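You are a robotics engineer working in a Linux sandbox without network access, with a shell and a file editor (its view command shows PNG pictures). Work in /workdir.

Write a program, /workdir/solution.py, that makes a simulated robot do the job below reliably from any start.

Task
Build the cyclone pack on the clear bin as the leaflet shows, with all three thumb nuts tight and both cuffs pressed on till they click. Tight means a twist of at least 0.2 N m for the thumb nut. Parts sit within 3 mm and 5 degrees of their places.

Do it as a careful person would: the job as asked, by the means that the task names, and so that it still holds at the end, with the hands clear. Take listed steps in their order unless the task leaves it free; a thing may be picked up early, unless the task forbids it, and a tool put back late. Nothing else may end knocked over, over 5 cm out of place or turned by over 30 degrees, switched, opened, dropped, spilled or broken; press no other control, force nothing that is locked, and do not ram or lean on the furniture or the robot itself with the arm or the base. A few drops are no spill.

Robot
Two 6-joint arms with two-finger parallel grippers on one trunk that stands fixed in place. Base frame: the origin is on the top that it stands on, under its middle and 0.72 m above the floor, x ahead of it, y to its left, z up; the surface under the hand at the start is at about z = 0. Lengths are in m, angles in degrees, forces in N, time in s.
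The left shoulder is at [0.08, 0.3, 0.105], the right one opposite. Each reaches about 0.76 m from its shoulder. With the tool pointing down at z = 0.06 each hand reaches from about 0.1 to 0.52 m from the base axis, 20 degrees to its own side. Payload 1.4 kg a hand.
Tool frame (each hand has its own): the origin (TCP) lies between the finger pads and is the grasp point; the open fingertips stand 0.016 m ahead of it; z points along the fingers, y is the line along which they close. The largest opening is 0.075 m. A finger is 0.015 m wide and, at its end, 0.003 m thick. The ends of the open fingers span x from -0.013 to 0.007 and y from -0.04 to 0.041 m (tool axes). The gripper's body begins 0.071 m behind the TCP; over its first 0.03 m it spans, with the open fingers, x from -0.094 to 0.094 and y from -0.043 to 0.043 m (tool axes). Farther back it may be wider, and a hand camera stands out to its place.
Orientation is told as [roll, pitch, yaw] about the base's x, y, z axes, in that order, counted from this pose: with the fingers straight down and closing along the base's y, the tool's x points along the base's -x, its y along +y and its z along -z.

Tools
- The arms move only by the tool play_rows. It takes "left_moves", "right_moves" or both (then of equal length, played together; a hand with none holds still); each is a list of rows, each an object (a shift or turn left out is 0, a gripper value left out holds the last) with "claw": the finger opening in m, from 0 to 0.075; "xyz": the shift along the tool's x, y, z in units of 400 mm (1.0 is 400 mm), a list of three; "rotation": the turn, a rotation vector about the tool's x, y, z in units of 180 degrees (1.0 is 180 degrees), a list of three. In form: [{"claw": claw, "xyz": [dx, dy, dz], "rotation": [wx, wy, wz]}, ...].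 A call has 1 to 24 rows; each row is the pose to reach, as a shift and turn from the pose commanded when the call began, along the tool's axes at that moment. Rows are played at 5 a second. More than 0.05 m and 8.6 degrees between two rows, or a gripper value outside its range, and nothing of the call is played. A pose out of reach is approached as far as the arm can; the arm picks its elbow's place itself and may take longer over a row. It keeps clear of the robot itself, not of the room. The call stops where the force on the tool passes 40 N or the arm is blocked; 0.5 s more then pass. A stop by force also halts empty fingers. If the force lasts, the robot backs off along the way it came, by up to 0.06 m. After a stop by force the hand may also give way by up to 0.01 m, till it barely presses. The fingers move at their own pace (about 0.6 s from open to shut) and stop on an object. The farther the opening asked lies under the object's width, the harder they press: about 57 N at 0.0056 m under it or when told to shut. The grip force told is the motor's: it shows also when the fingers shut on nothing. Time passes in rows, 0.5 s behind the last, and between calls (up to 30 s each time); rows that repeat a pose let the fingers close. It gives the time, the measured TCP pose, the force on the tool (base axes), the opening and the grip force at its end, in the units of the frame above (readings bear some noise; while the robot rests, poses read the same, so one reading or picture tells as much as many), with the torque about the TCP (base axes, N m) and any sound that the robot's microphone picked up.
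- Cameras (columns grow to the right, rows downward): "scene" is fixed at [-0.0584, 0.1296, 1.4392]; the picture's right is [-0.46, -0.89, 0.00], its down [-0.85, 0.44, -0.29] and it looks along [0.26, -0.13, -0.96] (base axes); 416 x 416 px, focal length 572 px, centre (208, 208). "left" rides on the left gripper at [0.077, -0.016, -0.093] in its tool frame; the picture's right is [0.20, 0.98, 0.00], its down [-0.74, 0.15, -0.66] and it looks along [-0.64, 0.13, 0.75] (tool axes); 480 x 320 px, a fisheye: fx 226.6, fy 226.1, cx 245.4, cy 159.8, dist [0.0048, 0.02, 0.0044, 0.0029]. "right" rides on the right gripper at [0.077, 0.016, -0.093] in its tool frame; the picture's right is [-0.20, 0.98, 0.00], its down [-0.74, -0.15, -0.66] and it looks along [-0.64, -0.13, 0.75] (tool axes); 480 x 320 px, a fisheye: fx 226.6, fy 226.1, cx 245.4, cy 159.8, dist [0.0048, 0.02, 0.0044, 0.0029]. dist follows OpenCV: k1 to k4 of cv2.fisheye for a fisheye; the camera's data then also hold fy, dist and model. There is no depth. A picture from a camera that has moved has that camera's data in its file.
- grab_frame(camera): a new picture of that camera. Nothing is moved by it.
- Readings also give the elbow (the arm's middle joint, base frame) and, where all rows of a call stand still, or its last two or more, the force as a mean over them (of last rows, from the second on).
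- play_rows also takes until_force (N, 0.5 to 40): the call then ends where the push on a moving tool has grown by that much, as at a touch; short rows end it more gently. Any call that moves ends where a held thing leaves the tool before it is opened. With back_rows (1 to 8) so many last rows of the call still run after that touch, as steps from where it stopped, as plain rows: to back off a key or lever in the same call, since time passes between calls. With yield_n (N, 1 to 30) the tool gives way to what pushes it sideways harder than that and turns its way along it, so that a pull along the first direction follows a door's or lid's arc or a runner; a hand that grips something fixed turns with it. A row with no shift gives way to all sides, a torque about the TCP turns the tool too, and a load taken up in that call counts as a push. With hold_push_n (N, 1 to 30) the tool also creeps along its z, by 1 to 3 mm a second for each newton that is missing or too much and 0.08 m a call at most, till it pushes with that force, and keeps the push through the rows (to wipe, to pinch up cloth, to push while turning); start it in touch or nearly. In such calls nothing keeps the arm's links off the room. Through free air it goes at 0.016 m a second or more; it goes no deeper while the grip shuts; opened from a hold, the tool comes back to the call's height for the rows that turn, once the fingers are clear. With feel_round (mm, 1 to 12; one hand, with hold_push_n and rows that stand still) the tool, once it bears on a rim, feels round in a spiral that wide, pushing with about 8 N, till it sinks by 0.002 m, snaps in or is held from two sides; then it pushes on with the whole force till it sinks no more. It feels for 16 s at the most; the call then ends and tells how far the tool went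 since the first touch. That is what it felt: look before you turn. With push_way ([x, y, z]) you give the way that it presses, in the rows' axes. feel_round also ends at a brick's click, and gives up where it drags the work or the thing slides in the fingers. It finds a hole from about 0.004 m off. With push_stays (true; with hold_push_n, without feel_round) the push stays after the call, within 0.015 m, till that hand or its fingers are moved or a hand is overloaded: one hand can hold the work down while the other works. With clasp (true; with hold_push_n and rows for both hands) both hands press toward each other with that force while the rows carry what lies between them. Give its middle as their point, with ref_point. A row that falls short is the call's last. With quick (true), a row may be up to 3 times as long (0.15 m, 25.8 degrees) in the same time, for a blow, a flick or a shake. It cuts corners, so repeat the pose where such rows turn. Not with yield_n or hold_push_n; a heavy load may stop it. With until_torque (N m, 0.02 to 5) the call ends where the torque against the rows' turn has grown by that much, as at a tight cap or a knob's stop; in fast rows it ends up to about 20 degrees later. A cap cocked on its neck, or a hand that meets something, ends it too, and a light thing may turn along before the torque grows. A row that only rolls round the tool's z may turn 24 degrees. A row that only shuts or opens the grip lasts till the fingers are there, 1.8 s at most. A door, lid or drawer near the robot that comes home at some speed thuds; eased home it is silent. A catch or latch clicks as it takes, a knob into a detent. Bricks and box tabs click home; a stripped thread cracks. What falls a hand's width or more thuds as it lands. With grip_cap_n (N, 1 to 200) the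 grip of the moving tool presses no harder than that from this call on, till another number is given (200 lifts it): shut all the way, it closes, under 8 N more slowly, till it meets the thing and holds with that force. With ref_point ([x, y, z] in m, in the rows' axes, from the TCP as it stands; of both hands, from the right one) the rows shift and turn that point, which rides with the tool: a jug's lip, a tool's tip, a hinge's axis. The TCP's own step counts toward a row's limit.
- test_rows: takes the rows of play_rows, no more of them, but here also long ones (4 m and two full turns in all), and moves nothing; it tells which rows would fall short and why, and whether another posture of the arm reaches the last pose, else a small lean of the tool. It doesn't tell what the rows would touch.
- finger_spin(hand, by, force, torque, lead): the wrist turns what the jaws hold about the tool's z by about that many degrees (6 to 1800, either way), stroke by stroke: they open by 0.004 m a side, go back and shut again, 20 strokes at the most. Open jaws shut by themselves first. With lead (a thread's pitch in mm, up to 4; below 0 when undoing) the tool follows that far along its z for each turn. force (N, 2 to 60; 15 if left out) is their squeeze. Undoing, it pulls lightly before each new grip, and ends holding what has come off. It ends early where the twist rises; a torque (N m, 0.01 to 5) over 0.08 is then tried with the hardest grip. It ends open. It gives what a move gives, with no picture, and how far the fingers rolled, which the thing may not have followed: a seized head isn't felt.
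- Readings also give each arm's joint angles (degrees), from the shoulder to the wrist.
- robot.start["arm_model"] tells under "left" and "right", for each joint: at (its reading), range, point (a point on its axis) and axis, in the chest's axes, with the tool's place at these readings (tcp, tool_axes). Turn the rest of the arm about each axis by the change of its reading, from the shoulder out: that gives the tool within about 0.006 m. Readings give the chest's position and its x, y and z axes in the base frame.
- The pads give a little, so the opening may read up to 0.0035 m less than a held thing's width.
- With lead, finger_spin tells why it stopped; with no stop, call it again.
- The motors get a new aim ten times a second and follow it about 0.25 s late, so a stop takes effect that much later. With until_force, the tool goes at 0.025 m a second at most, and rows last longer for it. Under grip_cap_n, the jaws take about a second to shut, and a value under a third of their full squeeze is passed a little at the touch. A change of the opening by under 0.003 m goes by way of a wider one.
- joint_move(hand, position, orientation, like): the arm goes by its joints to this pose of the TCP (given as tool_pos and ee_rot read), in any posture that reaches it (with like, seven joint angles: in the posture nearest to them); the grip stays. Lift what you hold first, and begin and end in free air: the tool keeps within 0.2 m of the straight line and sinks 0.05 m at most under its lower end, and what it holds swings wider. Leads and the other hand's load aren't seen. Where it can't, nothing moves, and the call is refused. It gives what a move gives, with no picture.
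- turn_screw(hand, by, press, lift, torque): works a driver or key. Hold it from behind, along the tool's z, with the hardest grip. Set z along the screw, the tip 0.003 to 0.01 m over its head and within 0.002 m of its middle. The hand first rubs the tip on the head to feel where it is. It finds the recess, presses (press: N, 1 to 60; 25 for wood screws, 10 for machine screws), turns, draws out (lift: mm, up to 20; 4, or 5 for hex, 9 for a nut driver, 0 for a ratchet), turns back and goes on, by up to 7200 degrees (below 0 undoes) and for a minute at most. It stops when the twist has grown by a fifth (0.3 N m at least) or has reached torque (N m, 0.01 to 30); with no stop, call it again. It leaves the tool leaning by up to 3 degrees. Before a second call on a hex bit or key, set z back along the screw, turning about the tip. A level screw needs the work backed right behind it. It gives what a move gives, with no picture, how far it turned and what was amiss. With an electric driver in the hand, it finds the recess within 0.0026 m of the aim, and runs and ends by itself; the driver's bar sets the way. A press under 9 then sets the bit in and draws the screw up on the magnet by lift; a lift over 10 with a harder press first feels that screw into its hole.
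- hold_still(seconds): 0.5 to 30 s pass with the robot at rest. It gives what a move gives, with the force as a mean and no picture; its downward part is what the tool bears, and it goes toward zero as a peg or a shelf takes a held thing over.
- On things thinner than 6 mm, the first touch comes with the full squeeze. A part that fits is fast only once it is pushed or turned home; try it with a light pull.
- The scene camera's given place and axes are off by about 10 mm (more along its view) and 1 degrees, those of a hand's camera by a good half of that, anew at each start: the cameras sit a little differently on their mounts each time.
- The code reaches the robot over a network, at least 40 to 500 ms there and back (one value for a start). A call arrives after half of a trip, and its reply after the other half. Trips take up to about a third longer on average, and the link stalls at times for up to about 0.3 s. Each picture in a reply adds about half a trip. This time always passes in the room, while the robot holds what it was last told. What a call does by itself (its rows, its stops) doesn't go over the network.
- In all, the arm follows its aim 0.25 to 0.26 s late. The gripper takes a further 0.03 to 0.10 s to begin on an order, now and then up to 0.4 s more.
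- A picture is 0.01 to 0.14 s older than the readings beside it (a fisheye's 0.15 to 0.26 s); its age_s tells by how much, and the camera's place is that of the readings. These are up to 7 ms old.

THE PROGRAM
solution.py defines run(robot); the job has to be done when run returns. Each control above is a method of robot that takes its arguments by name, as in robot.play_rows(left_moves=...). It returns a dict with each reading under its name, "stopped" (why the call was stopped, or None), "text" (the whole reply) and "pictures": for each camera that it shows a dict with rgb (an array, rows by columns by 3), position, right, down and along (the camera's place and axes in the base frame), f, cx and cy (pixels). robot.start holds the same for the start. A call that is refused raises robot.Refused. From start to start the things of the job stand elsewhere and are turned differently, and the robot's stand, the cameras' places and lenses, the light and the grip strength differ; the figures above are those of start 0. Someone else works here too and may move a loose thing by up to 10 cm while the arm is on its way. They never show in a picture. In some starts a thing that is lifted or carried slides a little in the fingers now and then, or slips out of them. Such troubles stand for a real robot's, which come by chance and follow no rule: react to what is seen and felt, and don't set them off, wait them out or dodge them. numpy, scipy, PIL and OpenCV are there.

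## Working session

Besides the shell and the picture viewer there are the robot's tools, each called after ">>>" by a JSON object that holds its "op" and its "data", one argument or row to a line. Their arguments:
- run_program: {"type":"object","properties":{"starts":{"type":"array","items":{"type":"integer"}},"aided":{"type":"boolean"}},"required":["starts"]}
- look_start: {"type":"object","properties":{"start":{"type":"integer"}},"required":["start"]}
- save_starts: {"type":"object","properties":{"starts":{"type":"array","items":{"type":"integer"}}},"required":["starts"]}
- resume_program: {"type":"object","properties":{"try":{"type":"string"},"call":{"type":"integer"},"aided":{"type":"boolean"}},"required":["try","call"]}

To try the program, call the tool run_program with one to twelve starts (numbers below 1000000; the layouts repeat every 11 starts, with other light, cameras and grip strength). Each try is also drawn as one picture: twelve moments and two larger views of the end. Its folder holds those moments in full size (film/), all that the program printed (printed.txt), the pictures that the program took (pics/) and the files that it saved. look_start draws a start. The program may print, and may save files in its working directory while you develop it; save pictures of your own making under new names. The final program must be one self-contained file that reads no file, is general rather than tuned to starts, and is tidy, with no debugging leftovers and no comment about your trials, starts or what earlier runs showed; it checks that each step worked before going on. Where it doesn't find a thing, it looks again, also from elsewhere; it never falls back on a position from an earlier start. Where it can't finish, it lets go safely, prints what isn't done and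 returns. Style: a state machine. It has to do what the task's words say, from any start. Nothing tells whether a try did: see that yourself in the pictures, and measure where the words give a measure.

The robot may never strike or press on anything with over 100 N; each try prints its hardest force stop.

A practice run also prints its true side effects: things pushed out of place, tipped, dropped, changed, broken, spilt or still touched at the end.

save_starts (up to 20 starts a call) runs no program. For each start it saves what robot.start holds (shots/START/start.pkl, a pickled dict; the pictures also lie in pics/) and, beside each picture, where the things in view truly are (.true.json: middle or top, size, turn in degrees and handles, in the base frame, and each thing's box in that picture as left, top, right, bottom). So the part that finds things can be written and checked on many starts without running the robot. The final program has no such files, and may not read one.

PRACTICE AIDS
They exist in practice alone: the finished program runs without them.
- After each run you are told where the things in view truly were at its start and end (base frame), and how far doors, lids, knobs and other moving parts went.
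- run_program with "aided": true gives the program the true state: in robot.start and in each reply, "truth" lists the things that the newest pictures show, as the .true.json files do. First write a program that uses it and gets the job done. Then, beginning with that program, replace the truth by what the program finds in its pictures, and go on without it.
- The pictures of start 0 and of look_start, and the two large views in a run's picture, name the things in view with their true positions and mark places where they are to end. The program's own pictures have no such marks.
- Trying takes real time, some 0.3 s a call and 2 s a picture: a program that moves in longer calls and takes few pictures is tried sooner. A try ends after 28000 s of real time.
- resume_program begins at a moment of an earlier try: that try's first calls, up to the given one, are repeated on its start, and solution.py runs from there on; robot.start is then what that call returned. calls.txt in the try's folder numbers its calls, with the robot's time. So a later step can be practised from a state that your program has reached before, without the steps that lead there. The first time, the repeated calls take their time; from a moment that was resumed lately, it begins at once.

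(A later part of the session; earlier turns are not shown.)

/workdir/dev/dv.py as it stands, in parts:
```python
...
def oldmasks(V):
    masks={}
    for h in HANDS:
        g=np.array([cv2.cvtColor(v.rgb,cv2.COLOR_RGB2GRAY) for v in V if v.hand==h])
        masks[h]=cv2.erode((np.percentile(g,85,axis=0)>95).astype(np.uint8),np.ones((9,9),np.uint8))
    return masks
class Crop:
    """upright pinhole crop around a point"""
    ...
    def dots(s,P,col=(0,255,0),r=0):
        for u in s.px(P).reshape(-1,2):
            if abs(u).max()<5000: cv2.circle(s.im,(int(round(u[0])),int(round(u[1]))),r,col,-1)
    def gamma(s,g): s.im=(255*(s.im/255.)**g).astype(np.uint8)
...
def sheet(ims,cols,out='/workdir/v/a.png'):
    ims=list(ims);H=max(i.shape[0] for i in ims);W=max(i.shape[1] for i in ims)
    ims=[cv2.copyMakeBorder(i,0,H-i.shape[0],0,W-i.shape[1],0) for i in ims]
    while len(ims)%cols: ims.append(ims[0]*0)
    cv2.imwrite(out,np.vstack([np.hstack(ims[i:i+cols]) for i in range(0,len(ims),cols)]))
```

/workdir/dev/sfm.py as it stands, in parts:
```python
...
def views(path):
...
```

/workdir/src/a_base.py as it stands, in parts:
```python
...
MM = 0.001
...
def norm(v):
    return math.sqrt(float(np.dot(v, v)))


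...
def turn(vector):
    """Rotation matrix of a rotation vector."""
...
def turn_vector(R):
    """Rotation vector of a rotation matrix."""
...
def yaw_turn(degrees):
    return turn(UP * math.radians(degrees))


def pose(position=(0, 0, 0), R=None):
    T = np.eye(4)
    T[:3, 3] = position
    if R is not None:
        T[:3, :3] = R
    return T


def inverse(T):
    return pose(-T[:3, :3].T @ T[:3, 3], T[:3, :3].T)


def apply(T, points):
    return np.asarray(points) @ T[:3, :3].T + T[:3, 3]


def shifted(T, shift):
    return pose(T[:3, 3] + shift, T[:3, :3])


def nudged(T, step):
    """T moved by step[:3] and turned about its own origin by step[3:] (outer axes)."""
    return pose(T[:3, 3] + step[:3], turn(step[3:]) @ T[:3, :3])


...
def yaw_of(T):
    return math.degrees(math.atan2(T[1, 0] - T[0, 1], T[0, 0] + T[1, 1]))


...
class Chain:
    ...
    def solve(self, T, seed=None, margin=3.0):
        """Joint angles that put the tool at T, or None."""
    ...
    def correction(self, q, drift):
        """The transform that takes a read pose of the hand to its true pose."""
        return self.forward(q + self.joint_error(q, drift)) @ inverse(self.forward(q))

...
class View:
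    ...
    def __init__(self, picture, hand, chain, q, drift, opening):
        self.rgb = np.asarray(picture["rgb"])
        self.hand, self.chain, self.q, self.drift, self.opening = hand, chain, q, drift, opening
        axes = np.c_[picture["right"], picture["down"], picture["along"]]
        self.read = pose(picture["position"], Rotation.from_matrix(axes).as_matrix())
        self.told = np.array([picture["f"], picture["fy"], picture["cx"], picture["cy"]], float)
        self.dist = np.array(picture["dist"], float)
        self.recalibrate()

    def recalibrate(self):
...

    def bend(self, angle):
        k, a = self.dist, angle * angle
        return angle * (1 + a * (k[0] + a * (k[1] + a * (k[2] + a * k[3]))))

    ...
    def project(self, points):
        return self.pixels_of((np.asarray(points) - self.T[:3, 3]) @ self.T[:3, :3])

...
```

View /workdir/v/a.png

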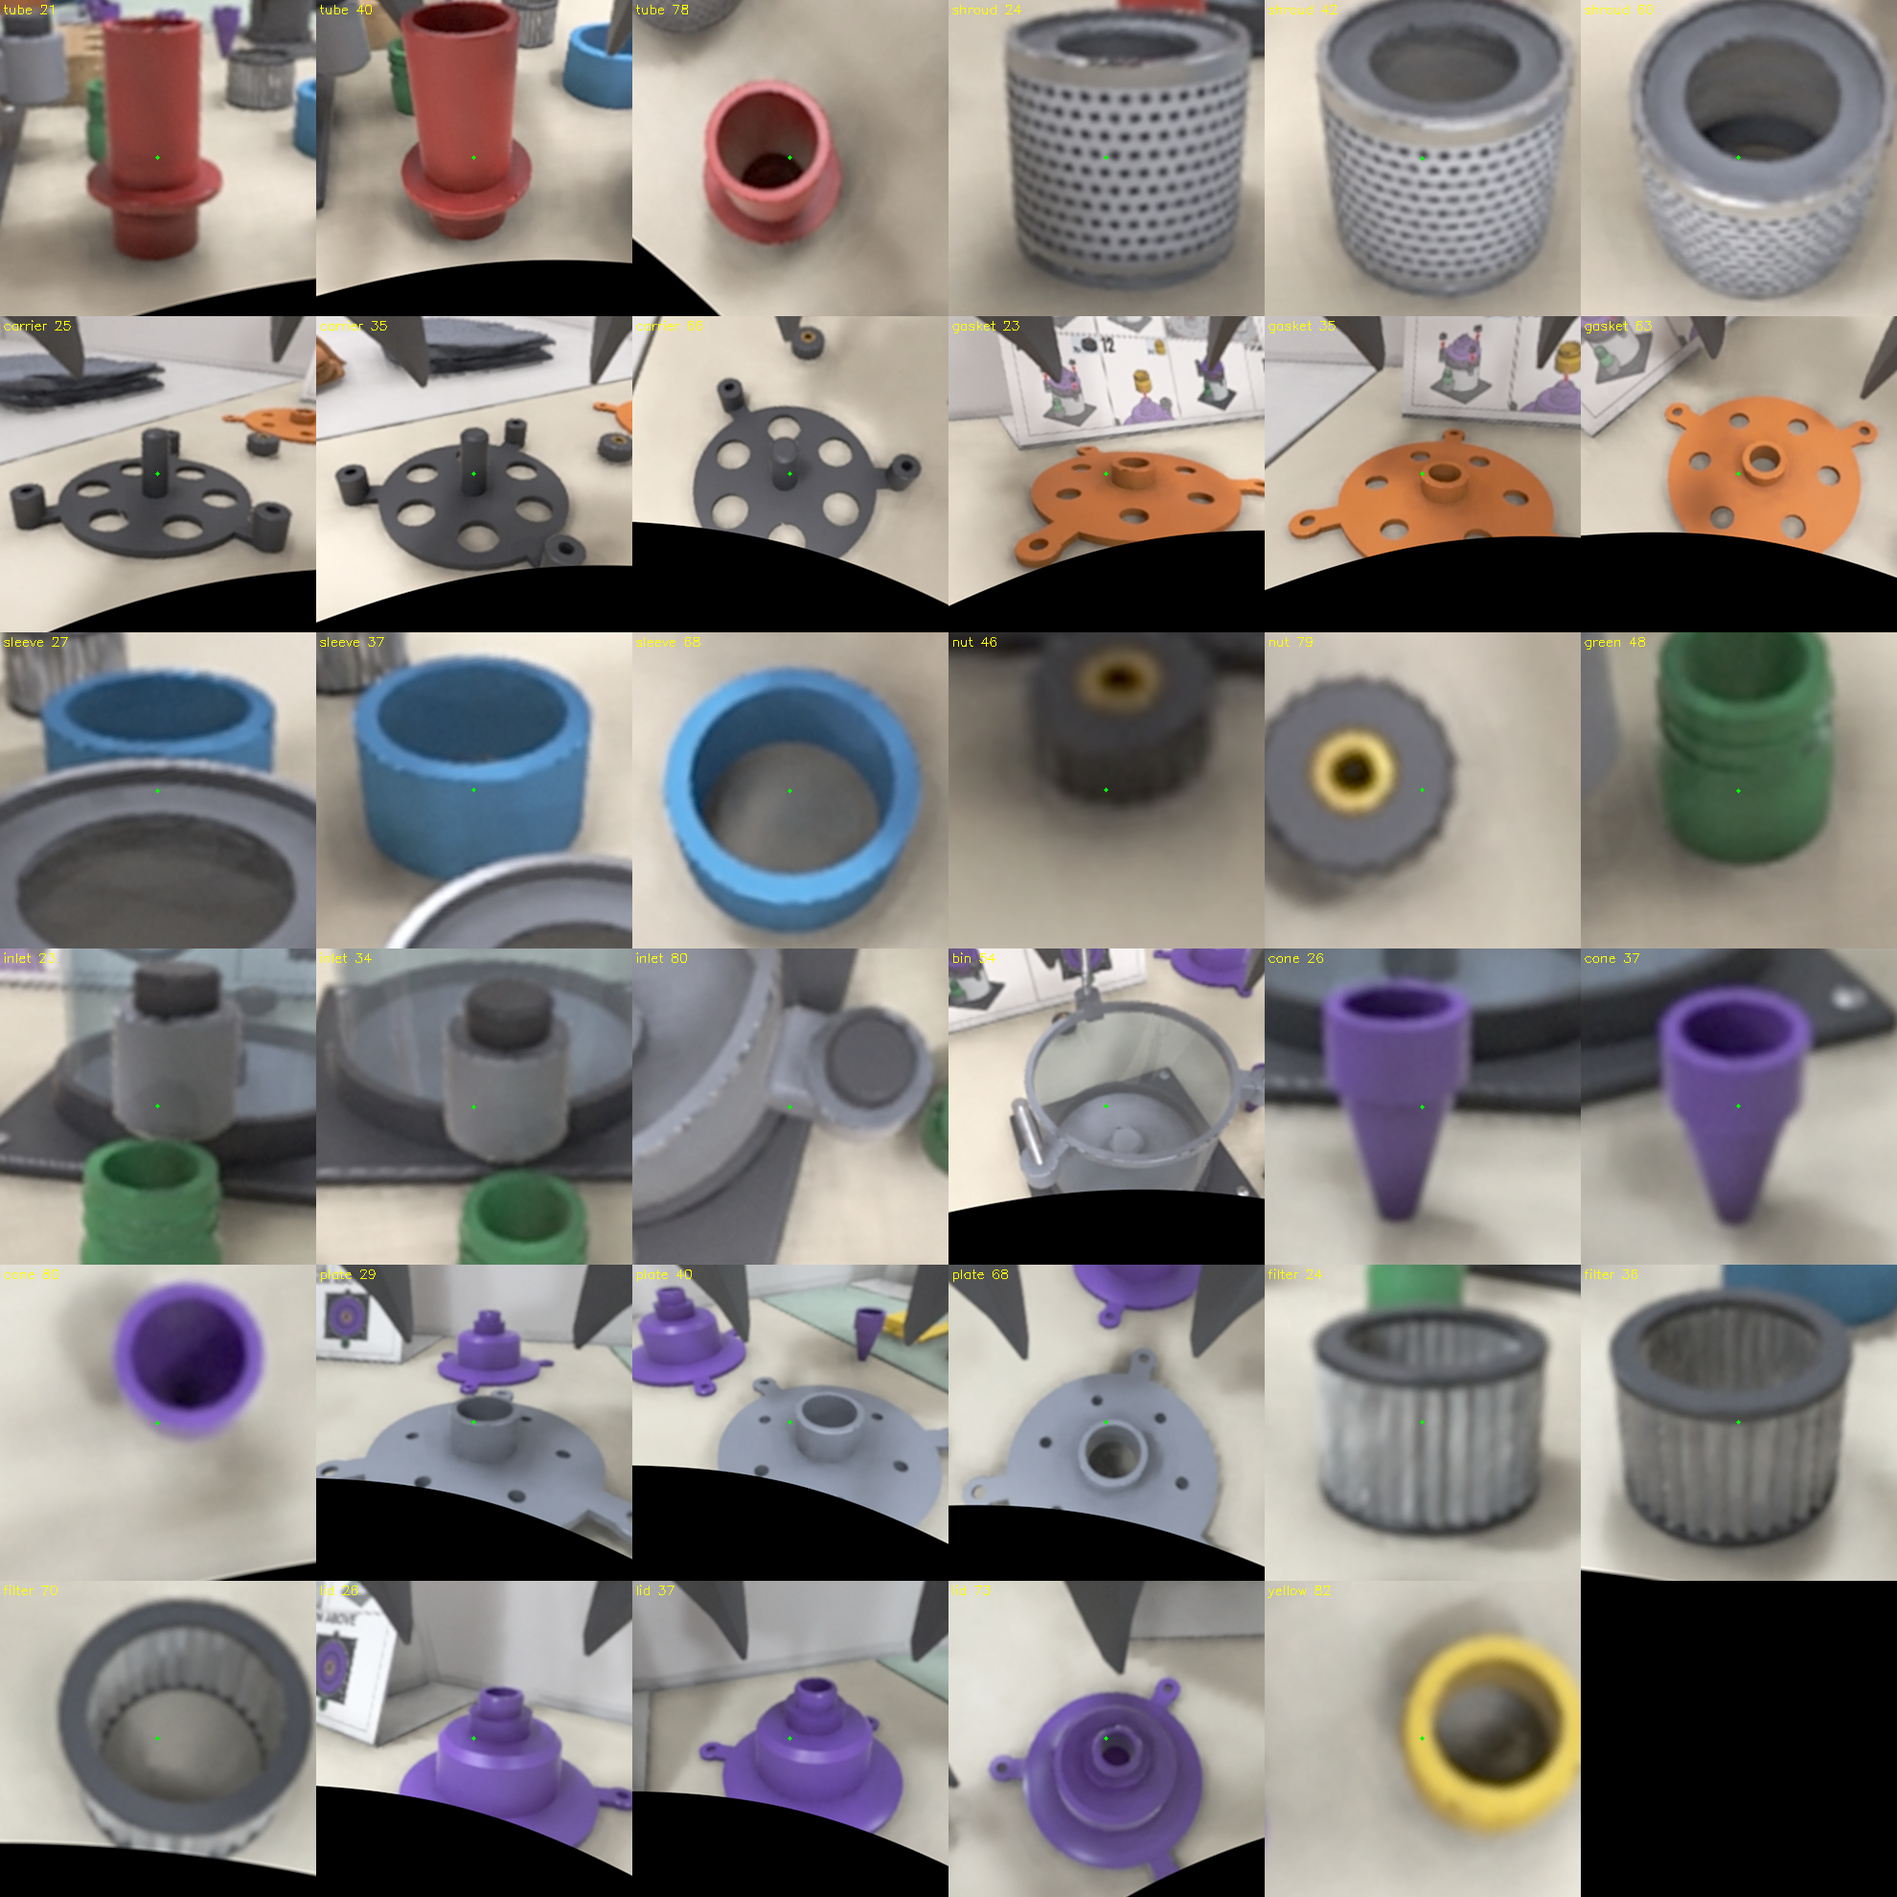

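```bash
cd /workdir; cat > dev/c2.py <<'EOF'
from dv import *
st,V=pickle.load(open('dev/v0.pkl','rb'))
L=V[-2];Tl=L.chain.correction(L.q,L.drift)@L.tool
ims=[]
for v in (V[-10],V[-9],V[-1]):
    c=Crop(v,apply(Tl,[-0.02,0,-0.06]),0.11,640);c.gamma(0.45)
    c.dots(apply(Tl,[[0,0,0],[0,0,0.016],[0,0,-0.071],[-0.044,0,-0.071],[-0.094,0,-0.071],[0.077,-0.016,-0.093]]),r=2);ims.append(c.im)
for v in (V[-11],V[-10],V[-8],V[-7],V[-2],V[-1]):
    im=(255*(v.rgb[:,:,::-1]/255.)**0.5).astype(np.uint8);ims.append(cv2.resize(im,None,fx=4/3,fy=4/3,interpolation=cv2.INTER_CUBIC)); print(v.hand,v.opening)
a=np.hstack(ims[:3]);b=np.vstack([np.hstack(ims[3:6]),np.hstack(ims[6:9])]);cv2.imwrite('v/a.png',np.vstack([a,b]))
EOF
python3 dev/c2.py
```

```text
right 0.0749
right 0.0749
left 0.0501
right 0.0499
left 0.0
right 0.0001
```

View /workdir/v/a.png

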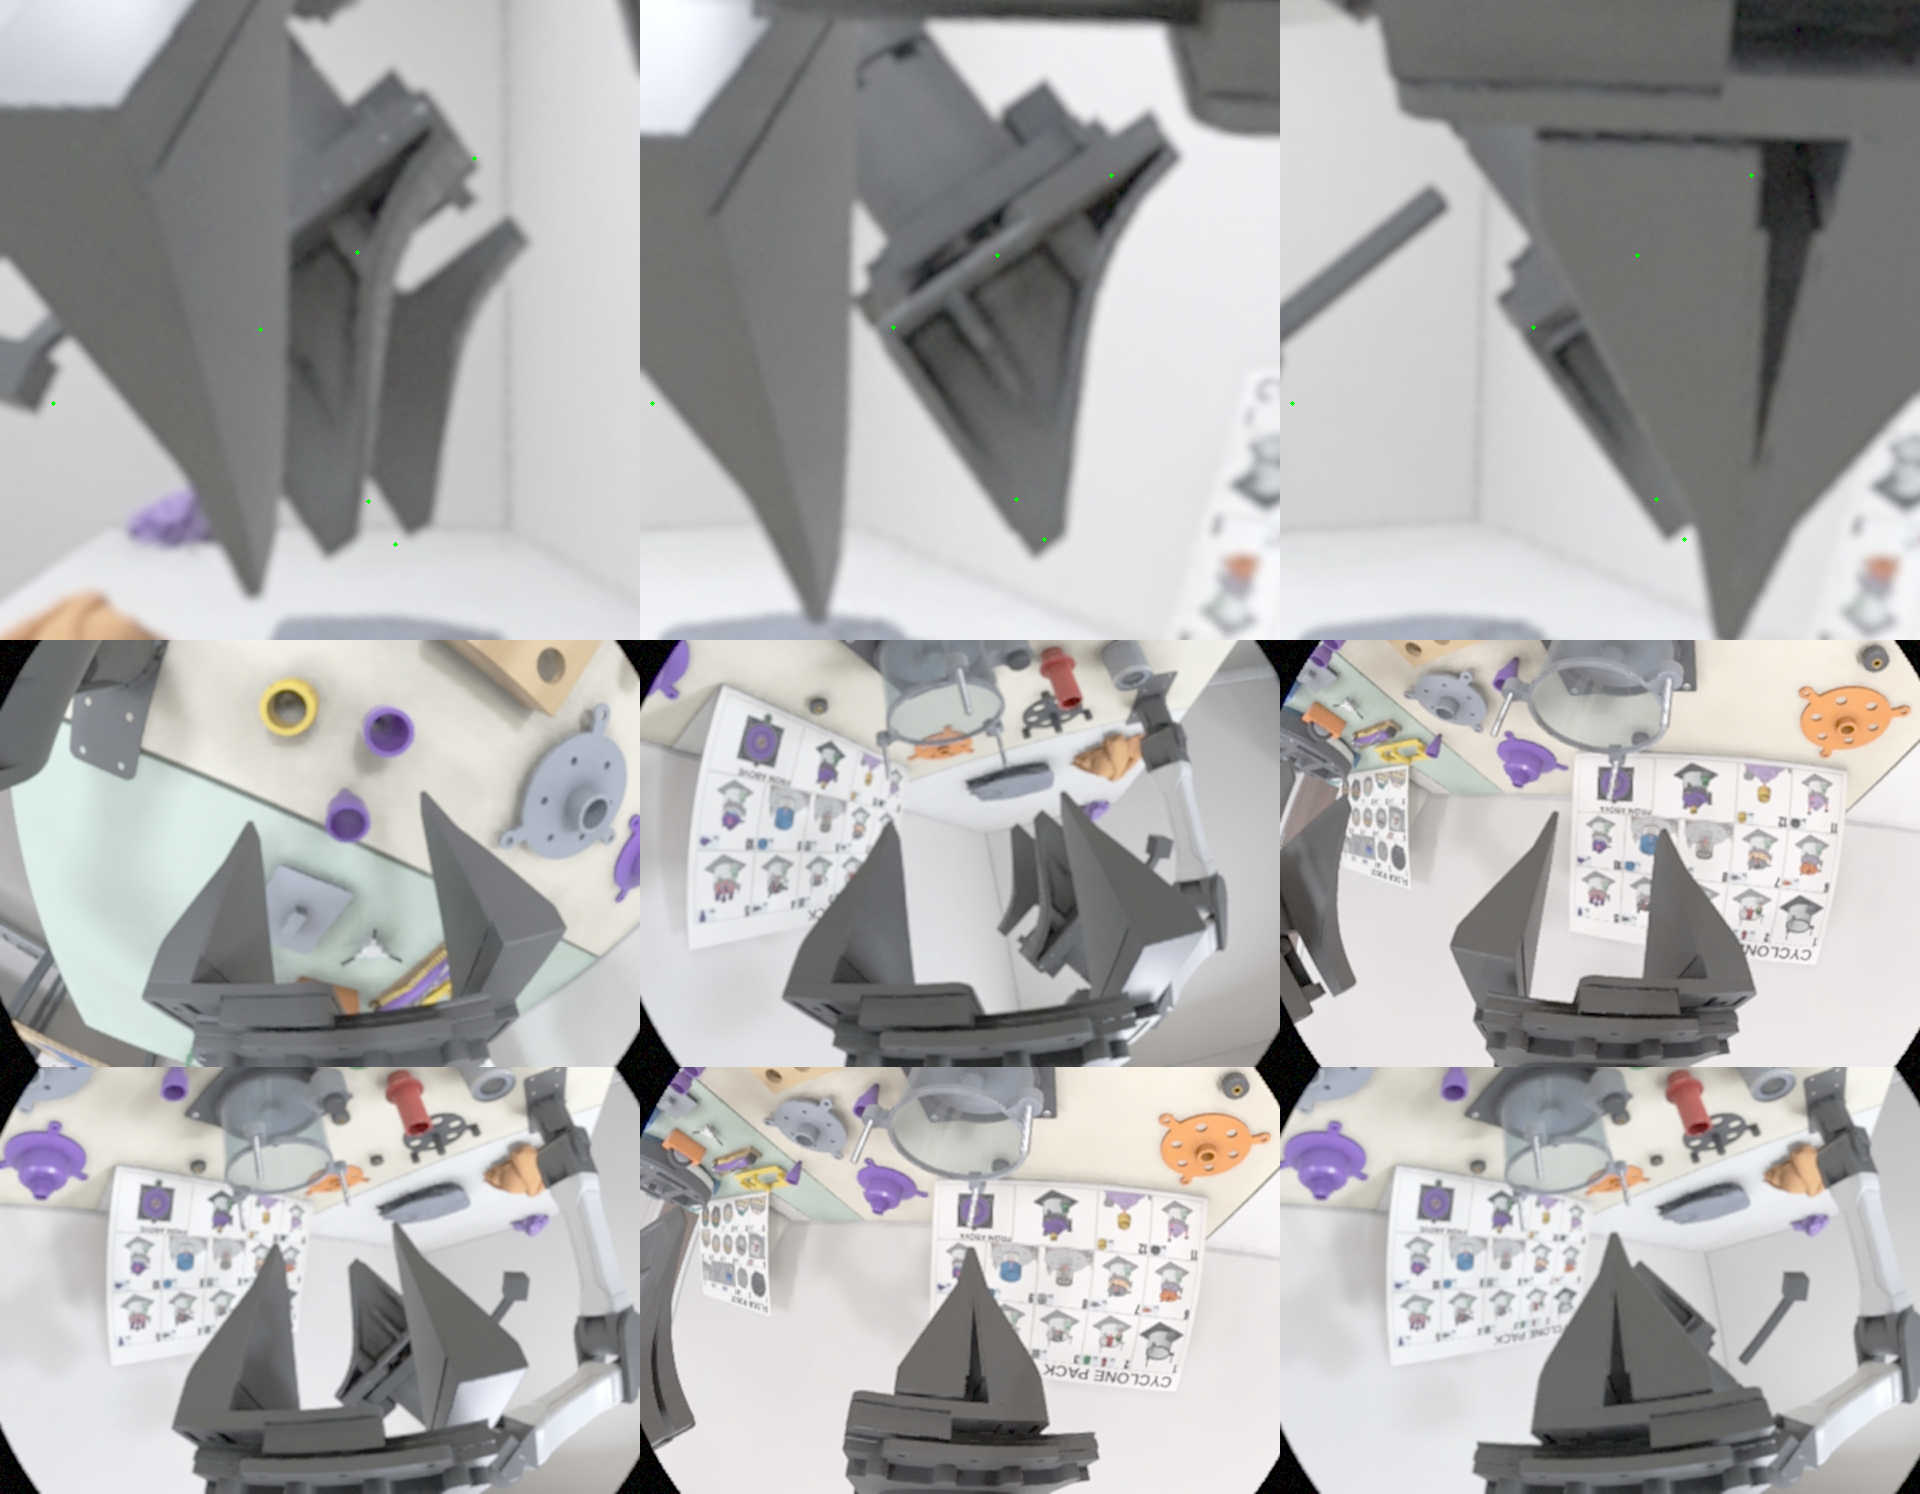

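```bash
cd /workdir; cat > src/c_fit.py <<'EOF'


# ---------------------------------------------------------------- shapes and their outlines

class Shape:
    """A rigid thing made of turned solids and straight edges; measures are in mm.

    A solid is (x, y, profile). Its profile runs through points (r, z) with the material on the
    left; a third entry marks a rim that shows even where it is no outline. Holes (x, y, r) go
    through flat faces. A line is (start, end).
    """

    def __init__(self, solids, holes=(), lines=()):
        walls, rims = [], []
        for x, y, profile in solids:
            normals = []
            for a, b in zip(profile, profile[1:]):
                length = math.hypot(b[0] - a[0], b[1] - a[1])
                normals.append(((b[1] - a[1]) / length, (a[0] - b[0]) / length))
                walls.append((x, y, a[0], a[1], b[0], b[1]))
            for k, corner in enumerate(profile):
                closed = profile[0][:2] == profile[-1][:2]
                if corner[0] <= 0 or (closed and k == len(profile) - 1):
                    continue
                before = normals[k - 1] if k or closed else normals[0]
                after = normals[min(k, len(normals) - 1)]
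                shows = len(corner) > 2
                if not shows and before[0] * after[1] - before[1] * after[0] <= 0.01:
                    continue
                count = int(min(72, max(14, 2.2 * corner[0])))
                for angle in (np.arange(count) + 0.5) * 2 * math.pi / count:
                    c, s = math.cos(angle), math.sin(angle)
                    rims.append((x + corner[0] * c, y + corner[0] * s, corner[1], -s, c, 0,
                                 before[0] * c, before[0] * s, before[1],
                                 after[0] * c, after[0] * s, after[1], shows))
        for start, end in lines:
            start, end = np.array(start, float), np.array(end, float)
            length = norm(end - start)
            count = max(2, int(length / 4))
            for share in (np.arange(count) + 0.5) / count:
                rims.append((*(start + share * (end - start)), *((end - start) / length), *[0] * 6, 1))
        rims = np.array(rims, float).reshape(-1, 13)
        self.rim_points, self.rim_ways = rims[:, :3] * MM, rims[:, 3:6]
        self.rim_faces, self.rim_shows = (rims[:, 6:9], rims[:, 9:12]), rims[:, 12] > 0
        walls = np.array(walls, float).reshape(-1, 6) * MM
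        flat = np.abs(walls[:, 5] - walls[:, 3]) < 1e-6
        self.flats, self.slopes = walls[flat], walls[~flat]
        self.holes = np.array(holes, float).reshape(-1, 3) * MM
        self.height = walls[:, [3, 5]].max() if len(walls) else 0.0
        self.radius = (np.hypot(walls[:, 0], walls[:, 1]) + walls[:, [2, 4]].max(1)).max() if len(walls) else 0.0
        sides = []
        for x, y, r0, z0, r1, z1 in self.slopes[self.slopes[:, 5] > self.slopes[:, 3] + 4.5 * MM]:
            count = int((z1 - z0) / (2.2 * MM))
            for share in (np.arange(count) + 0.5) / count:
                sides.append((x, y, r0 + share * (r1 - r0), z0 + share * (z1 - z0), (r1 - r0) / (z1 - z0)))
        self.sides = np.array(sides).reshape(-1, 5)

    def edges(self, eye):
        """Points and directions of the edges that would show from eye if nothing hid them."""
        sight = eye - self.rim_points
        facing = [(sight * face).sum(1) for face in self.rim_faces]
        keep = self.rim_shows | (facing[0] * facing[1] < 0)
        points, ways = [self.rim_points[keep]], [self.rim_ways[keep]]
        x, y, r, z, slope = self.sides.T
        cosine = (r + slope * (eye[2] - z)) / (np.hypot(eye[0] - x, eye[1] - y) + 1e-9)
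        keep = np.abs(cosine) < 0.97
        for sign in (-1, 1):
            angle = np.arctan2(eye[1] - y, eye[0] - x) + sign * np.arccos(np.clip(cosine, -1, 1))
            c, s = np.cos(angle), np.sin(angle)
            points.append(np.c_[x + r * c, y + r * s, z][keep])
            ways.append(np.c_[slope * c, slope * s, np.ones_like(c)][keep])
        return np.concatenate(points), np.concatenate(ways)

    def hides(self, points, eye):
        """Whether the shape lies between each point and eye."""
        way = eye - points
        way /= np.linalg.norm(way, axis=1)[:, None]
        px, py, pz = points.T[:, :, None]
        dx, dy, dz = way.T[:, :, None]
        near = 0.6 * MM
        x, y, r0, z0, r1, _ = self.flats.T
        s = (z0 - pz) / np.where(np.abs(dz) < 1e-9, 1e-9, dz)
        X, Y = px + s * dx, py + s * dy
        r = np.hypot(X - x, Y - y)
        hit = (s > near) & ((r - r0) * (r - r1) < 0)
        if len(self.holes):
            i, j = np.nonzero(hit)
            hx, hy, hr = self.holes.T
            hit[i, j] = ~(np.hypot(X[i, j, None] - hx, Y[i, j, None] - hy) < hr).any(1)
        hidden = hit.any(1)
        x, y, r0, z0, r1, z1 = self.slopes.T
        slope = (r1 - r0) / (z1 - z0)
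        radius = r0 + slope * (pz - z0) - 0.05 * MM * np.sign(z1 - z0)
        a = dx * dx + dy * dy - (slope * dz) ** 2
        a = np.where(np.abs(a) < 1e-9, 1e-9, a)
        b = (px - x) * dx + (py - y) * dy - radius * slope * dz
        disc = b * b - a * ((px - x) ** 2 + (py - y) ** 2 - radius ** 2)
        root = np.sqrt(np.maximum(disc, 0))
        for s in ((-b - root) / a, (-b + root) / a):
            z = pz + s * dz
            hidden |= ((disc > 0) & (s > near) & ((z - z0) * (z - z1) < 0)).any(1)
        return hidden


def hidden_by(bodies, points, eye):
    """Whether any of the bodies (shape, pose) lies between each point and eye."""
    hidden = np.zeros(len(points), bool)
    way = eye - points
    length = np.linalg.norm(way, axis=1)
    for shape, T in bodies:
        offset = apply(T, [0, 0, shape.height / 2]) - points
        along = np.clip((offset * way).sum(1) / length ** 2, 0, 1)
        reach = math.hypot(shape.radius, shape.height / 2)
        rows = np.flatnonzero(~hidden & (np.linalg.norm(offset - along[:, None] * way, axis=1) < reach))
        if len(rows):
            back = inverse(T)
            hidden[rows] = shape.hides(apply(back, points[rows]), apply(back, eye))
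    return hidden


def sample(image, pixels):
    """Bilinear samples of an image at an array of pixels."""
    pixels = np.asarray(pixels, np.float32)
    flat = pixels.reshape(-1, 2)
    if not len(flat):
        return np.zeros(pixels.shape[:-1] + image.shape[2:], image.dtype)
    padded = np.zeros((-(-len(flat) // 512) * 512, 2), np.float32)
    padded[:len(flat)] = flat
    values = cv2.remap(image, padded.reshape(-1, 512, 2), None, cv2.INTER_LINEAR)
    return values.reshape((-1,) + image.shape[2:])[:len(flat)].reshape(pixels.shape[:-1] + image.shape[2:])


class Trace:
    """The edges of a shape that show in one view, and the picture's edges beside them."""

    STEP = 0.5

    def __init__(self, view, shape, T, others=(), reach=4.0):
        self.view = view
        eye = view.T[:3, 3]
        points, ways = shape.edges(apply(inverse(T), eye))
        pixels = view.project(apply(T, points))
        keep = np.flatnonzero(sample(view.clear, pixels) > 200)
        keep = keep[~hidden_by([(shape, T), *others], apply(T, points[keep]), eye)]
        self.points, self.pixels = points[keep], pixels[keep]
        along = view.project(apply(T, self.points + 0.1 * MM * ways[keep])) - self.pixels
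        along /= np.linalg.norm(along, axis=1)[:, None] + 1e-12
        self.normals = np.c_[-along[:, 1], along[:, 0]]
        self.offsets = np.arange(-reach - self.STEP, reach + self.STEP + 0.01, self.STEP)
        spots = self.pixels[:, None, :] + self.offsets[:, None] * self.normals[:, None, :]
        slopes = sample(view.slopes(), spots).reshape(len(keep), len(self.offsets), 2, 3)
        across = np.linalg.norm(np.einsum("nkac,na->nkc", slopes, self.normals), axis=2)
        sideways = np.linalg.norm(np.einsum("nkac,na->nkc", slopes, along), axis=2)
        left, middle, right = across[:, :-2], across[:, 1:-1], across[:, 2:]
        peak = (middle > left) & (middle >= right) & (middle > 1.3 * sideways[:, 1:-1])
        peak &= sample(view.clear, spots[:, 1:-1]) > 200
        bend = np.minimum(left + right - 2 * middle, -1e-6)
        self.found = self.offsets[1:-1] + self.STEP * np.clip(0.5 * (left - right) / bend, -0.5, 0.5)
        strength = np.where(peak, middle, 0)
        self.trust = strength ** 2 / (strength ** 2 + 5.0 ** 2)
        self.trust *= np.sqrt(strength / (strength.max(1, keepdims=True, initial=0) + 1e-6))

    def moved(self, T):
        """How far each edge point has moved across its edge when the shape is at T."""
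        return ((self.view.project(apply(T, self.points)) - self.pixels) * self.normals).sum(1)

    def match(self, moved, width):
        """Distance to the likeliest picture edge and the weight that it deserves."""
        miss = self.found - moved[:, None]
        weight = self.trust / (1 + (miss / width) ** 2) ** 2
        rows, best = np.arange(len(miss)), weight.argmax(1)
        return miss[rows, best], weight[rows, best]


class Fit:
    """Result of fitting a shape: its pose, the share of edges found and their number."""

    def __init__(self, T, quality, count, spread):
        self.T, self.quality, self.count, self.spread = T, quality, count, spread


def fit_shape(shape, T, views, spread, others=(), reach=4.0, centre=(0, 0, 0), prior=None):
    """Refines a shape's pose on the edges in the views.

    spread tells how uncertain the pose is: three shifts and three turns about centre, in the
    shape's own axes. prior is the pose that this refers to, if not T.
    """
    spread = np.maximum(np.array(spread, float), 1e-7)
    free = np.flatnonzero(spread > 1e-6)
    centre = np.array(centre, float)
    base = T if prior is None else prior

    def placed(x):
        return base @ pose(centre + x[:3], turn(x[3:])) @ pose(-centre)

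    own = pose(-centre) @ inverse(base) @ T @ pose(centre)
    x = np.r_[own[:3, 3], turn_vector(own[:3, :3])] * (spread > 1e-6)
    quality, count, H = 0.0, 0, np.diag(spread[free] ** -2.0)
    for span, widths in ((reach, (0.7 * reach, 0.5 * reach, 0.35 * reach, 1.2)), (2.5, (1.2, 0.9, 0.7, 0.7))):
        traces = [Trace(view, shape, placed(x), others, span) for view in views]
        traces = [trace for trace in traces if len(trace.points) >= 6]
        if not traces:
            return Fit(placed(x), 0.0, 0, spread)
        count = sum(len(trace.points) for trace in traces)
        J = np.stack([np.concatenate([trace.moved(placed(x + 1e-5 * np.eye(6)[k])) for trace in traces])
                      for k in free], 1) * 1e5
        bounds = np.cumsum([len(trace.points) for trace in traces])[:-1]
        share = np.concatenate([np.full(len(t.points), min(1.0, 40 / len(t.points))) for t in traces])
        start = x.copy()
        for width in np.repeat(widths, 2):
            moved = np.split(J @ (x - start)[free], bounds)
            miss, weight = map(np.concatenate, zip(*[t.match(m, width) for t, m in zip(traces, moved)]))
            quality = float(weight.mean())
            weight = weight * share / max(0.7, 0.6 * width) ** 2
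            H = J.T @ (J * weight[:, None]) + np.diag(spread[free] ** -2.0)
            x[free] += np.linalg.solve(H, J.T @ (weight * miss) - x[free] / spread[free] ** 2)
    left = np.zeros(6)
    left[free] = np.sqrt(np.diag(np.linalg.inv(H)))
    return Fit(placed(x), quality, count, left)
EOF
python3 - <<'EOF'
s=open('/workdir/src/a_base.py').read()
s=s.replace('''    def bend(self, angle):''','''    def slopes(self):
        """Colour gradients along x and y, on a scale that does not depend on the light."""
        if self.gradient is None:
            image = cv2.GaussianBlur(self.rgb.astype(np.float32), (0, 0), 0.6)
            image = 60 * np.sqrt(image / (0.06 * np.percentile(image[::4, ::4], 75)))
            self.gradient = np.dstack([cv2.Scharr(image, -1, 1, 0), cv2.Scharr(image, -1, 0, 1)]) / 32
        return self.gradient

    def bend(self, angle):''')
s=s.replace('''        self.dist = np.array(picture["dist"], float)
''','''        self.dist = np.array(picture["dist"], float)
        self.gradient = self.clear = None
''')
open('/workdir/src/a_base.py','w').write(s)
EOF
cat > dev/shapes0.py <<'EOF'
import math
def ring(n,r,a0): return [(r*math.cos(math.radians(a0+360*k/n)),r*math.sin(math.radians(a0+360*k/n))) for k in range(n)]
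def ears(p): return [(p['er']*math.cos(math.radians(a)),p['er']*math.sin(math.radians(a))) for a in (0,p['a1'],p['a2'])]
def tubeprof(ri,ro,z0,z1,show=True): return [(ri,z0),(ro,z0),(ro,z1),(ri,z1,1) if show else (ri,z1),(ri,z0)]
def hole(x,y,r,z0,z1): return (x,y,[(r+.01,z1),(r,z1),(r,z0),(r+.01,z0)])
M={}
M['tube']=(dict(rl=15,zf0=18,zf1=21,rf=24,ru=16,ri=13.5,h=78),lambda p:dict(solids=[(0,0,[(0,0),(p['rl'],0),(p['rl'],p['zf0']),(p['rf'],p['zf0']),(p['rf'],p['zf1']),(p['ru'],p['zf1']),(p['ru'],p['h']),(p['ri'],p['h'],1),(p['ri'],20),(0,20)])]))
M['shroud']=(dict(r=28,h=52,ri=17.5,zi=50),lambda p:dict(solids=[(0,0,[(0,0),(p['r'],0),(p['r'],p['h']),(26,p['h']),(25.9,p['zi']),(p['ri'],p['zi'],1),(p['ri'],20),(0,20)])]))
M['cone']=(dict(rt=4,r1=10.5,z1=30,r=13,h=44,ri=10.5),lambda p:dict(solids=[(0,0,[(0,0),(p['rt'],0),(p['r1'],p['z1']),(p['r'],p['z1']),(p['r'],p['h']),(p['ri'],p['h'],1),(2,3),(0,3)])]))
M['sleeve']=(dict(r=28.5,ri=23,h=31),lambda p:dict(solids=[(0,0,tubeprof(p['ri'],p['r'],0,p['h']))]))
M['filter']=(dict(r=22.3,ri=16.5,h=32),lambda p:dict(solids=[(0,0,tubeprof(p['ri'],p['r'],0,p['h']))]))
M['green']=(dict(r=16,rt=15,ri=11.5,h=28),lambda p:dict(solids=[(0,0,[(p['ri'],0),(p['r'],0),(p['r'],23),(p['rt'],p['h']),(p['ri'],p['h'],1),(p['ri'],0)])]))
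M['yellow']=M['green']
M['nut']=(dict(r=12.5,h=14,rb=5,hb=15),lambda p:dict(solids=[(0,0,[(0,0),(p['r'],0),(p['r'],p['h']),(p['rb']+0.5,p['h']),(p['rb'],p['hb'],1),(0,p['hb'])])]))
def plate(p,z0,z1,e0,e1,hub):
    H=ring(6,p['hr'],p['ha'])
    return dict(solids=[(0,0,[(0,z0),(p['R'],z0),(p['R'],z1)]+hub)]+[(x,y,tubeprof(p['eh'],p['eo'],e0,e1,False)) for x,y in ears(p)]+[hole(x,y,p['hh'],z0,z1) for x,y in H if p['hh']>0],holes=[(x,y,p['hh']) for x,y in H if p['hh']>0])
E=dict(er=69,a1=120,a2=240)
M['carrier']=(dict(E,R=53,t=3,hr=36,ha=0,hh=10.5,eo=7.5,eh=3.6,e1=19,rp=6.5,h=43),lambda p:plate(p,0,p['t'],0,p['e1'],[(p['rp'],p['t']),(p['rp'],p['h']),(0,p['h'])]))
M['gasket']=(dict(E,R=53,t=2.5,hr=36,ha=0,hh=6,eo=7.5,eh=3.6,rp=11,ri=8,h=15),lambda p:plate(p,0,p['t'],0,p['t'],[(p['rp'],p['t']),(p['rp'],p['h']),(p['ri'],p['h'],1),(p['ri'],1),(0,1)]))
M['plate']=(dict(E,R=53,z0=13,z1=16,hr=36,ha=0,hh=3,eo=7.5,eh=3.6,rp=15.5,ri=12.5,h=36),lambda p:plate(p,p['z0'],p['z1'],p['z0'],p['z1'],[(p['rp'],p['z1']),(p['rp'],p['h']),(p['ri'],p['h'],1),(p['ri'],17),(0,17)]))
M['lid']=(dict(E,R=53,t=3,eo=7.5,eh=3.6,rd=33,zd=33,rd2=30,zd2=37,rn=16,zn=50,rp=10.5,ri=8,h=60),lambda p:plate(dict(p,hr=1,ha=0,hh=0),0,p['t'],0,p['t'],[(p['rd'],p['t']),(p['rd'],p['zd']),(p['rd2'],p['zd2']),(p['rn'],p['zd2']),(p['rn'],p['zn']),(p['rp'],p['zn']),(p['rp'],p['h']),(p['ri'],p['h'],1),(p['ri'],40),(0,40)]))
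EOF
cat > dev/c3.py <<'EOF'
from dv import *
from shapes0 import *
st,V=pickle.load(open('dev/v0.pkl','rb'));V=V[:-8]
m=oldmasks(V[:44])
for v in V:
    v.gradient=None; v.clear=cv2.dilate(m[v.hand],np.ones((5,5),np.uint8))*255; v.clear[:2]=0;v.clear[-2:]=0
def good(c,rad,n=14):
    out=[]
    for v in V:
        u=v.project(c+np.array([[0,0,0],[rad,0,0],[-rad,0,0],[0,rad,0],[0,-rad,0]])*0.7)
        if (sample(v.clear,u)>200).sum()>=4: out.append((norm(v.T[:3,3]-c),v))
    return [v for _,v in sorted(out,key=lambda x:x[0])[:n]]
def search(sh,T,vs,yaw=False,rng=0.014):
    best=[]
    for dx in np.arange(-rng,rng+1e-4,rng/2):
      for dy in np.arange(-rng,rng+1e-4,rng/2):
        for a in (np.arange(0,360,20) if yaw else [0]):
            if yaw and max(abs(dx),abs(dy))>1e-5: continue
            f=fit_shape(sh,shifted(T,[dx,dy,0])@pose(R=yaw_turn(a)),vs[:5],[.01,.01,.002,0,0,0.2*yaw],reach=7 if not yaw else 12);best.append(f)
    f=max(best,key=lambda f:f.quality);return fit_shape(sh,f.T,vs,[.01,.01,.005,0,0,0.2*yaw])
if __name__=='__main__':
  out=[]
  things=[(t['name'].split()[-1],t['centre']) for t in st['truth']]+[('green',[0.25,0,0.014]),('yellow',[0.19,-0.305,0.014])]
  for n,c in things:
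    sh=Shape(**M[n][1](M[n][0]));vs=good(np.array(c),sh.radius);big=sh.radius>0.05
    f=search(sh,pose([c[0],c[1],0]),vs)
    if big: f=search(sh,f.T,vs,True)
    print(n,c,((f.T[:3,3]-[c[0],c[1],0])*1e3).round(1),round(yaw_of(f.T),1),round(f.quality,2),f.count,len(vs),flush=True);out.append((n,f.T))
  pickle.dump(out,open('dev/o0.pkl','wb'))
EOF
time python3 dev/c3.py
```

```text
tube [0.243, 0.09, 0.039] [-0.  -7.6  3.5] 0.0 0.26 2016 14
shroud [0.147, 0.116, 0.026] [ 1.6 -5.2  4.1] 0.0 0.31 2143 14
carrier [0.256, 0.241, 0.022] [2.  2.7 5.6] 154.5 0.23 4366 14
cone [0.373, -0.118, 0.022] [-5.2 -8.5  3. ] 0.0 0.26 1163 14
cone [0.137, -0.222, 0.022] [-7.7 -1.4  6.3] 0.0 0.36 1241 14
cone [0.243, -0.34, 0.022] [-10.8  -5.6   3.6] 0.0 0.27 1101 14
cone [0.189, -0.209, 0.022] [-7.2 -4.3  5.9] 0.0 0.4 1214 14
cone [0.237, -0.285, 0.022] [-10.2  -4.5   5.5] 0.0 0.45 1077 14
cone [0.487, -0.354, 0.022] [-12.5 -11.4   0.6] 0.0 0.35 1187 14
gasket [0.476, 0.255, 0.008] [-10.7 -14.5   3.5] 88.1 0.21 3437 14
plate [0.416, -0.245, 0.018] [-20.2  -9.2   1.9] -1.6 0.18 3239 14
filter [0.15, -0.078, 0.016] [-3.  -5.4  4.2] 0.0 0.29 1475 14
sleeve [0.131, 0.013, 0.016] [-1.6 -4.9  5.6] 0.0 0.42 1833 14
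lid [0.571, -0.216, 0.03] [  3.1 -14.1  -1.3] 175.0 0.27 2830 14
nut [0.334, 0.092, 0.008] [-0.7 -9.8  2.4] 0.0 0.31 720 14
nut [0.53, -0.003, 0.008] [ -4.6 -13.9   0.1] 0.0 0.29 723 14
green [0.25, 0, 0.014] [-3.7 -9.   4.9] 0.0 0.27 1125 14
yellow [0.19, -0.305, 0.014] [-13.9   1.1   4.7] 0.0 0.32 1033 14
real	0m29.612s
user	0m28.973s
sys	0m0.517s
```

```bash
cd /workdir; cat > dev/shapefit.py <<'EOF'
from dv import *
from scipy.spatial import cKDTree
def shapefit(mk,p0,items,fixed=(),iters=6,yaw=False,sig=2.0,zsig=0.005,others=None):
    """items: list of [T, views]"""
    p=dict(p0);keys=[k for k in p if k not in fixed and p[k]!=0 or k=='ha']
    keys=[k for k in keys if k not in fixed]
    dof=[0,1,2]+([5] if yaw else [])
    for it in range(iters):
        sh=Shape(**mk(p));shs=[Shape(**mk(dict(p,**{k:p[k]+0.03}))) for k in keys]
        n=len(keys)+len(dof)*len(items);H=np.zeros((n,n));g=np.zeros(n);W=[];width=max(0.7,2.0-0.4*it)
        for m,item in enumerate(items):
            T,vs=item
            for v in vs:
                tr=Trace(v,sh,T,reach=4 if it<2 else 2.5)
                if len(tr.points)<6: continue
                miss,w=tr.match(np.zeros(len(tr.points)),width);J=np.zeros((len(w),n));eye=apply(inverse(T),v.T[:3,3])
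                for k,s in enumerate(shs):
                    P,_=s.edges(eye);d,i=cKDTree(P).query(tr.points)
                    J[:,k]=np.where(d<0.2*MM,((v.project(apply(T,P[i]))-tr.pixels)*tr.normals).sum(1)/0.03,0)
                for k,a in enumerate(dof): J[:,len(keys)+m*len(dof)+k]=tr.moved(nudged(T,np.eye(6)[a]*1e-5))*1e5
                H+=J.T@(J*w[:,None]);g+=J.T@(w*miss);W.append(w)
        H[np.arange(len(keys)),np.arange(len(keys))]+=1/sig**2+1
        for m in range(len(items)):
            k=len(keys)+m*len(dof)+2;H[k,k]+=1/zsig**2;g[k]-=items[m][0][2,3]/zsig**2
        d=np.linalg.solve(H+1e-6*np.eye(n),g)*1.3
        for k,x in zip(keys,d): p[k]=round(p[k]+float(np.clip(x,-2,2)),2)
        for m,item in enumerate(items):
            s=np.zeros(6);s[dof]=d[len(keys)+m*len(dof):][:len(dof)];item[0]=nudged(item[0],s)
    return p,np.concatenate(W).mean()
def overlay(v,sh,T,half=None,n=330,g=0.7,others=(),c=None):
    c=Crop(v,apply(T,[0,0,sh.height/2]) if c is None else c,half or max(sh.radius,sh.height/2)*1.25+0.002,n);c.gamma(g)
    tr=Trace(v,sh,T,others,reach=2.5)
    if len(tr.points):
        miss,w=tr.match(np.zeros(len(tr.points)),0.7);P=apply(T,tr.points)
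        c.dots(P[w>0.3],(0,255,0),1);c.dots(P[w<=0.3],(0,0,255),1)
    return c.im
EOF
cat > dev/c4.py <<'EOF'
from c3 import *
from shapefit import *
O=pickle.load(open('dev/o0.pkl','rb'));ims=[];res={};out=[]
for n in M:
    sh=Shape(**M[n][1](M[n][0]));items=[[T,good(apply(T,[0,0,sh.height/2]),sh.radius,12)] for k,T in O if k==n]
    p,q=shapefit(M[n][1],M[n][0],items,yaw=sh.radius>0.05,iters=10,fixed={'tube':['h'],'shroud':['h'],'cone':['h'],'carrier':['h'],'lid':['h'],'plate':['h']}.get(n,()))
    print(n,round(q,2),p,[(T[:3,3]*1e3).round(1) for T,_ in items],round(yaw_of(items[0][0]),1),flush=True);res[n]=p;out+=[(n,T) for T,_ in items]
    sh=Shape(**M[n][1](p));T,vs=items[0]
    ims+=[overlay(v,sh,T,n=480) for v in vs[:2]] if sh.radius>0.05 else [overlay(vs[0],sh,T,n=480)]
pickle.dump((res,out),open('dev/o1.pkl','wb'));sheet(ims,4)
EOF
time python3 dev/c4.py
```

```text
tube 0.36 {'rl': 15.05, 'zf0': 20.54, 'zf1': 26.0, 'rf': 23.2, 'ru': 15.4, 'ri': 12.78, 'h': 78} [array([243.1,  82.4,   4.1])] 0.0
shroud 0.36 {'r': 27.96, 'h': 52, 'ri': 16.1, 'zi': 50.37} [array([148.4, 110.7,   4. ])] 0.0
cone 0.47 {'rt': 3.35, 'r1': 10.52, 'z1': 29.9, 'r': 11.61, 'h': 44, 'ri': 9.09} [array([ 366.9, -126.8,    2.3]), array([ 129.6, -223.8,    6. ]), array([ 232.7, -343.6,    4.6]), array([ 182. , -212.7,    5.4]), array([ 227. , -288.9,    4.8]), array([ 473.3, -364. ,    0.9])] 0.0
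sleeve 0.44 {'r': 28.5, 'ri': 22.86, 'h': 30.33} [array([129.5,   8. ,   6.1])] 0.0
filter 0.36 {'r': 21.76, 'ri': 17.12, 'h': 30.83} [array([146.5, -83.3,   5.6])] 0.0
green 0.28 {'r': 15.88, 'rt': 15.84, 'ri': 12.45, 'h': 29.61} [array([246.3,  -9.3,   4.5])] 0.0Traceback (most recent call last):
  File "/workdir/dev/c4.py", line 6, in <module>
    p,q=shapefit(M[n][1],M[n][0],items,yaw=sh.radius>0.05,iters=10,fixed={'tube':['h'],'shroud':['h'],'cone':['h'],'carrier':['h'],'lid':['h'],'plate':['h']}.get(n,()))
        ~~~~~~~~^^^^^^^^^^^^^^^^^^^^^^^^^^^^^^^^^^^^^^^^^^^^^^^^^^^^^^^^^^^^^^^^^^^^^^^^^^^^^^^^^^^^^^^^^^^^^^^^^^^^^^^^^^^^^^^^^^^^^^^^^^^^^^^^^^^^^^^^^^^^^^^^^^^^^^^^
  File "/workdir/dev/shapefit.py", line 9, in shapefit
    sh=Shape(**mk(p));shs=[Shape(**mk(dict(p,**{k:p[k]+0.03}))) for k in keys]
                           ~~~~~^^^^^^^^^^^^^^^^^^^^^^^^^^^^^^^
  File "/workdir/src/c_fit.py", line 19, in __init__
    normals.append(((b[1] - a[1]) / length, (a[0] - b[0]) / length))
                    ~~~~~~~~~~~~~~^~~~~~~~
ZeroDivisionError: float division by zero

real	0m13.441s
user	0m12.291s
sys	0m0.709s
```

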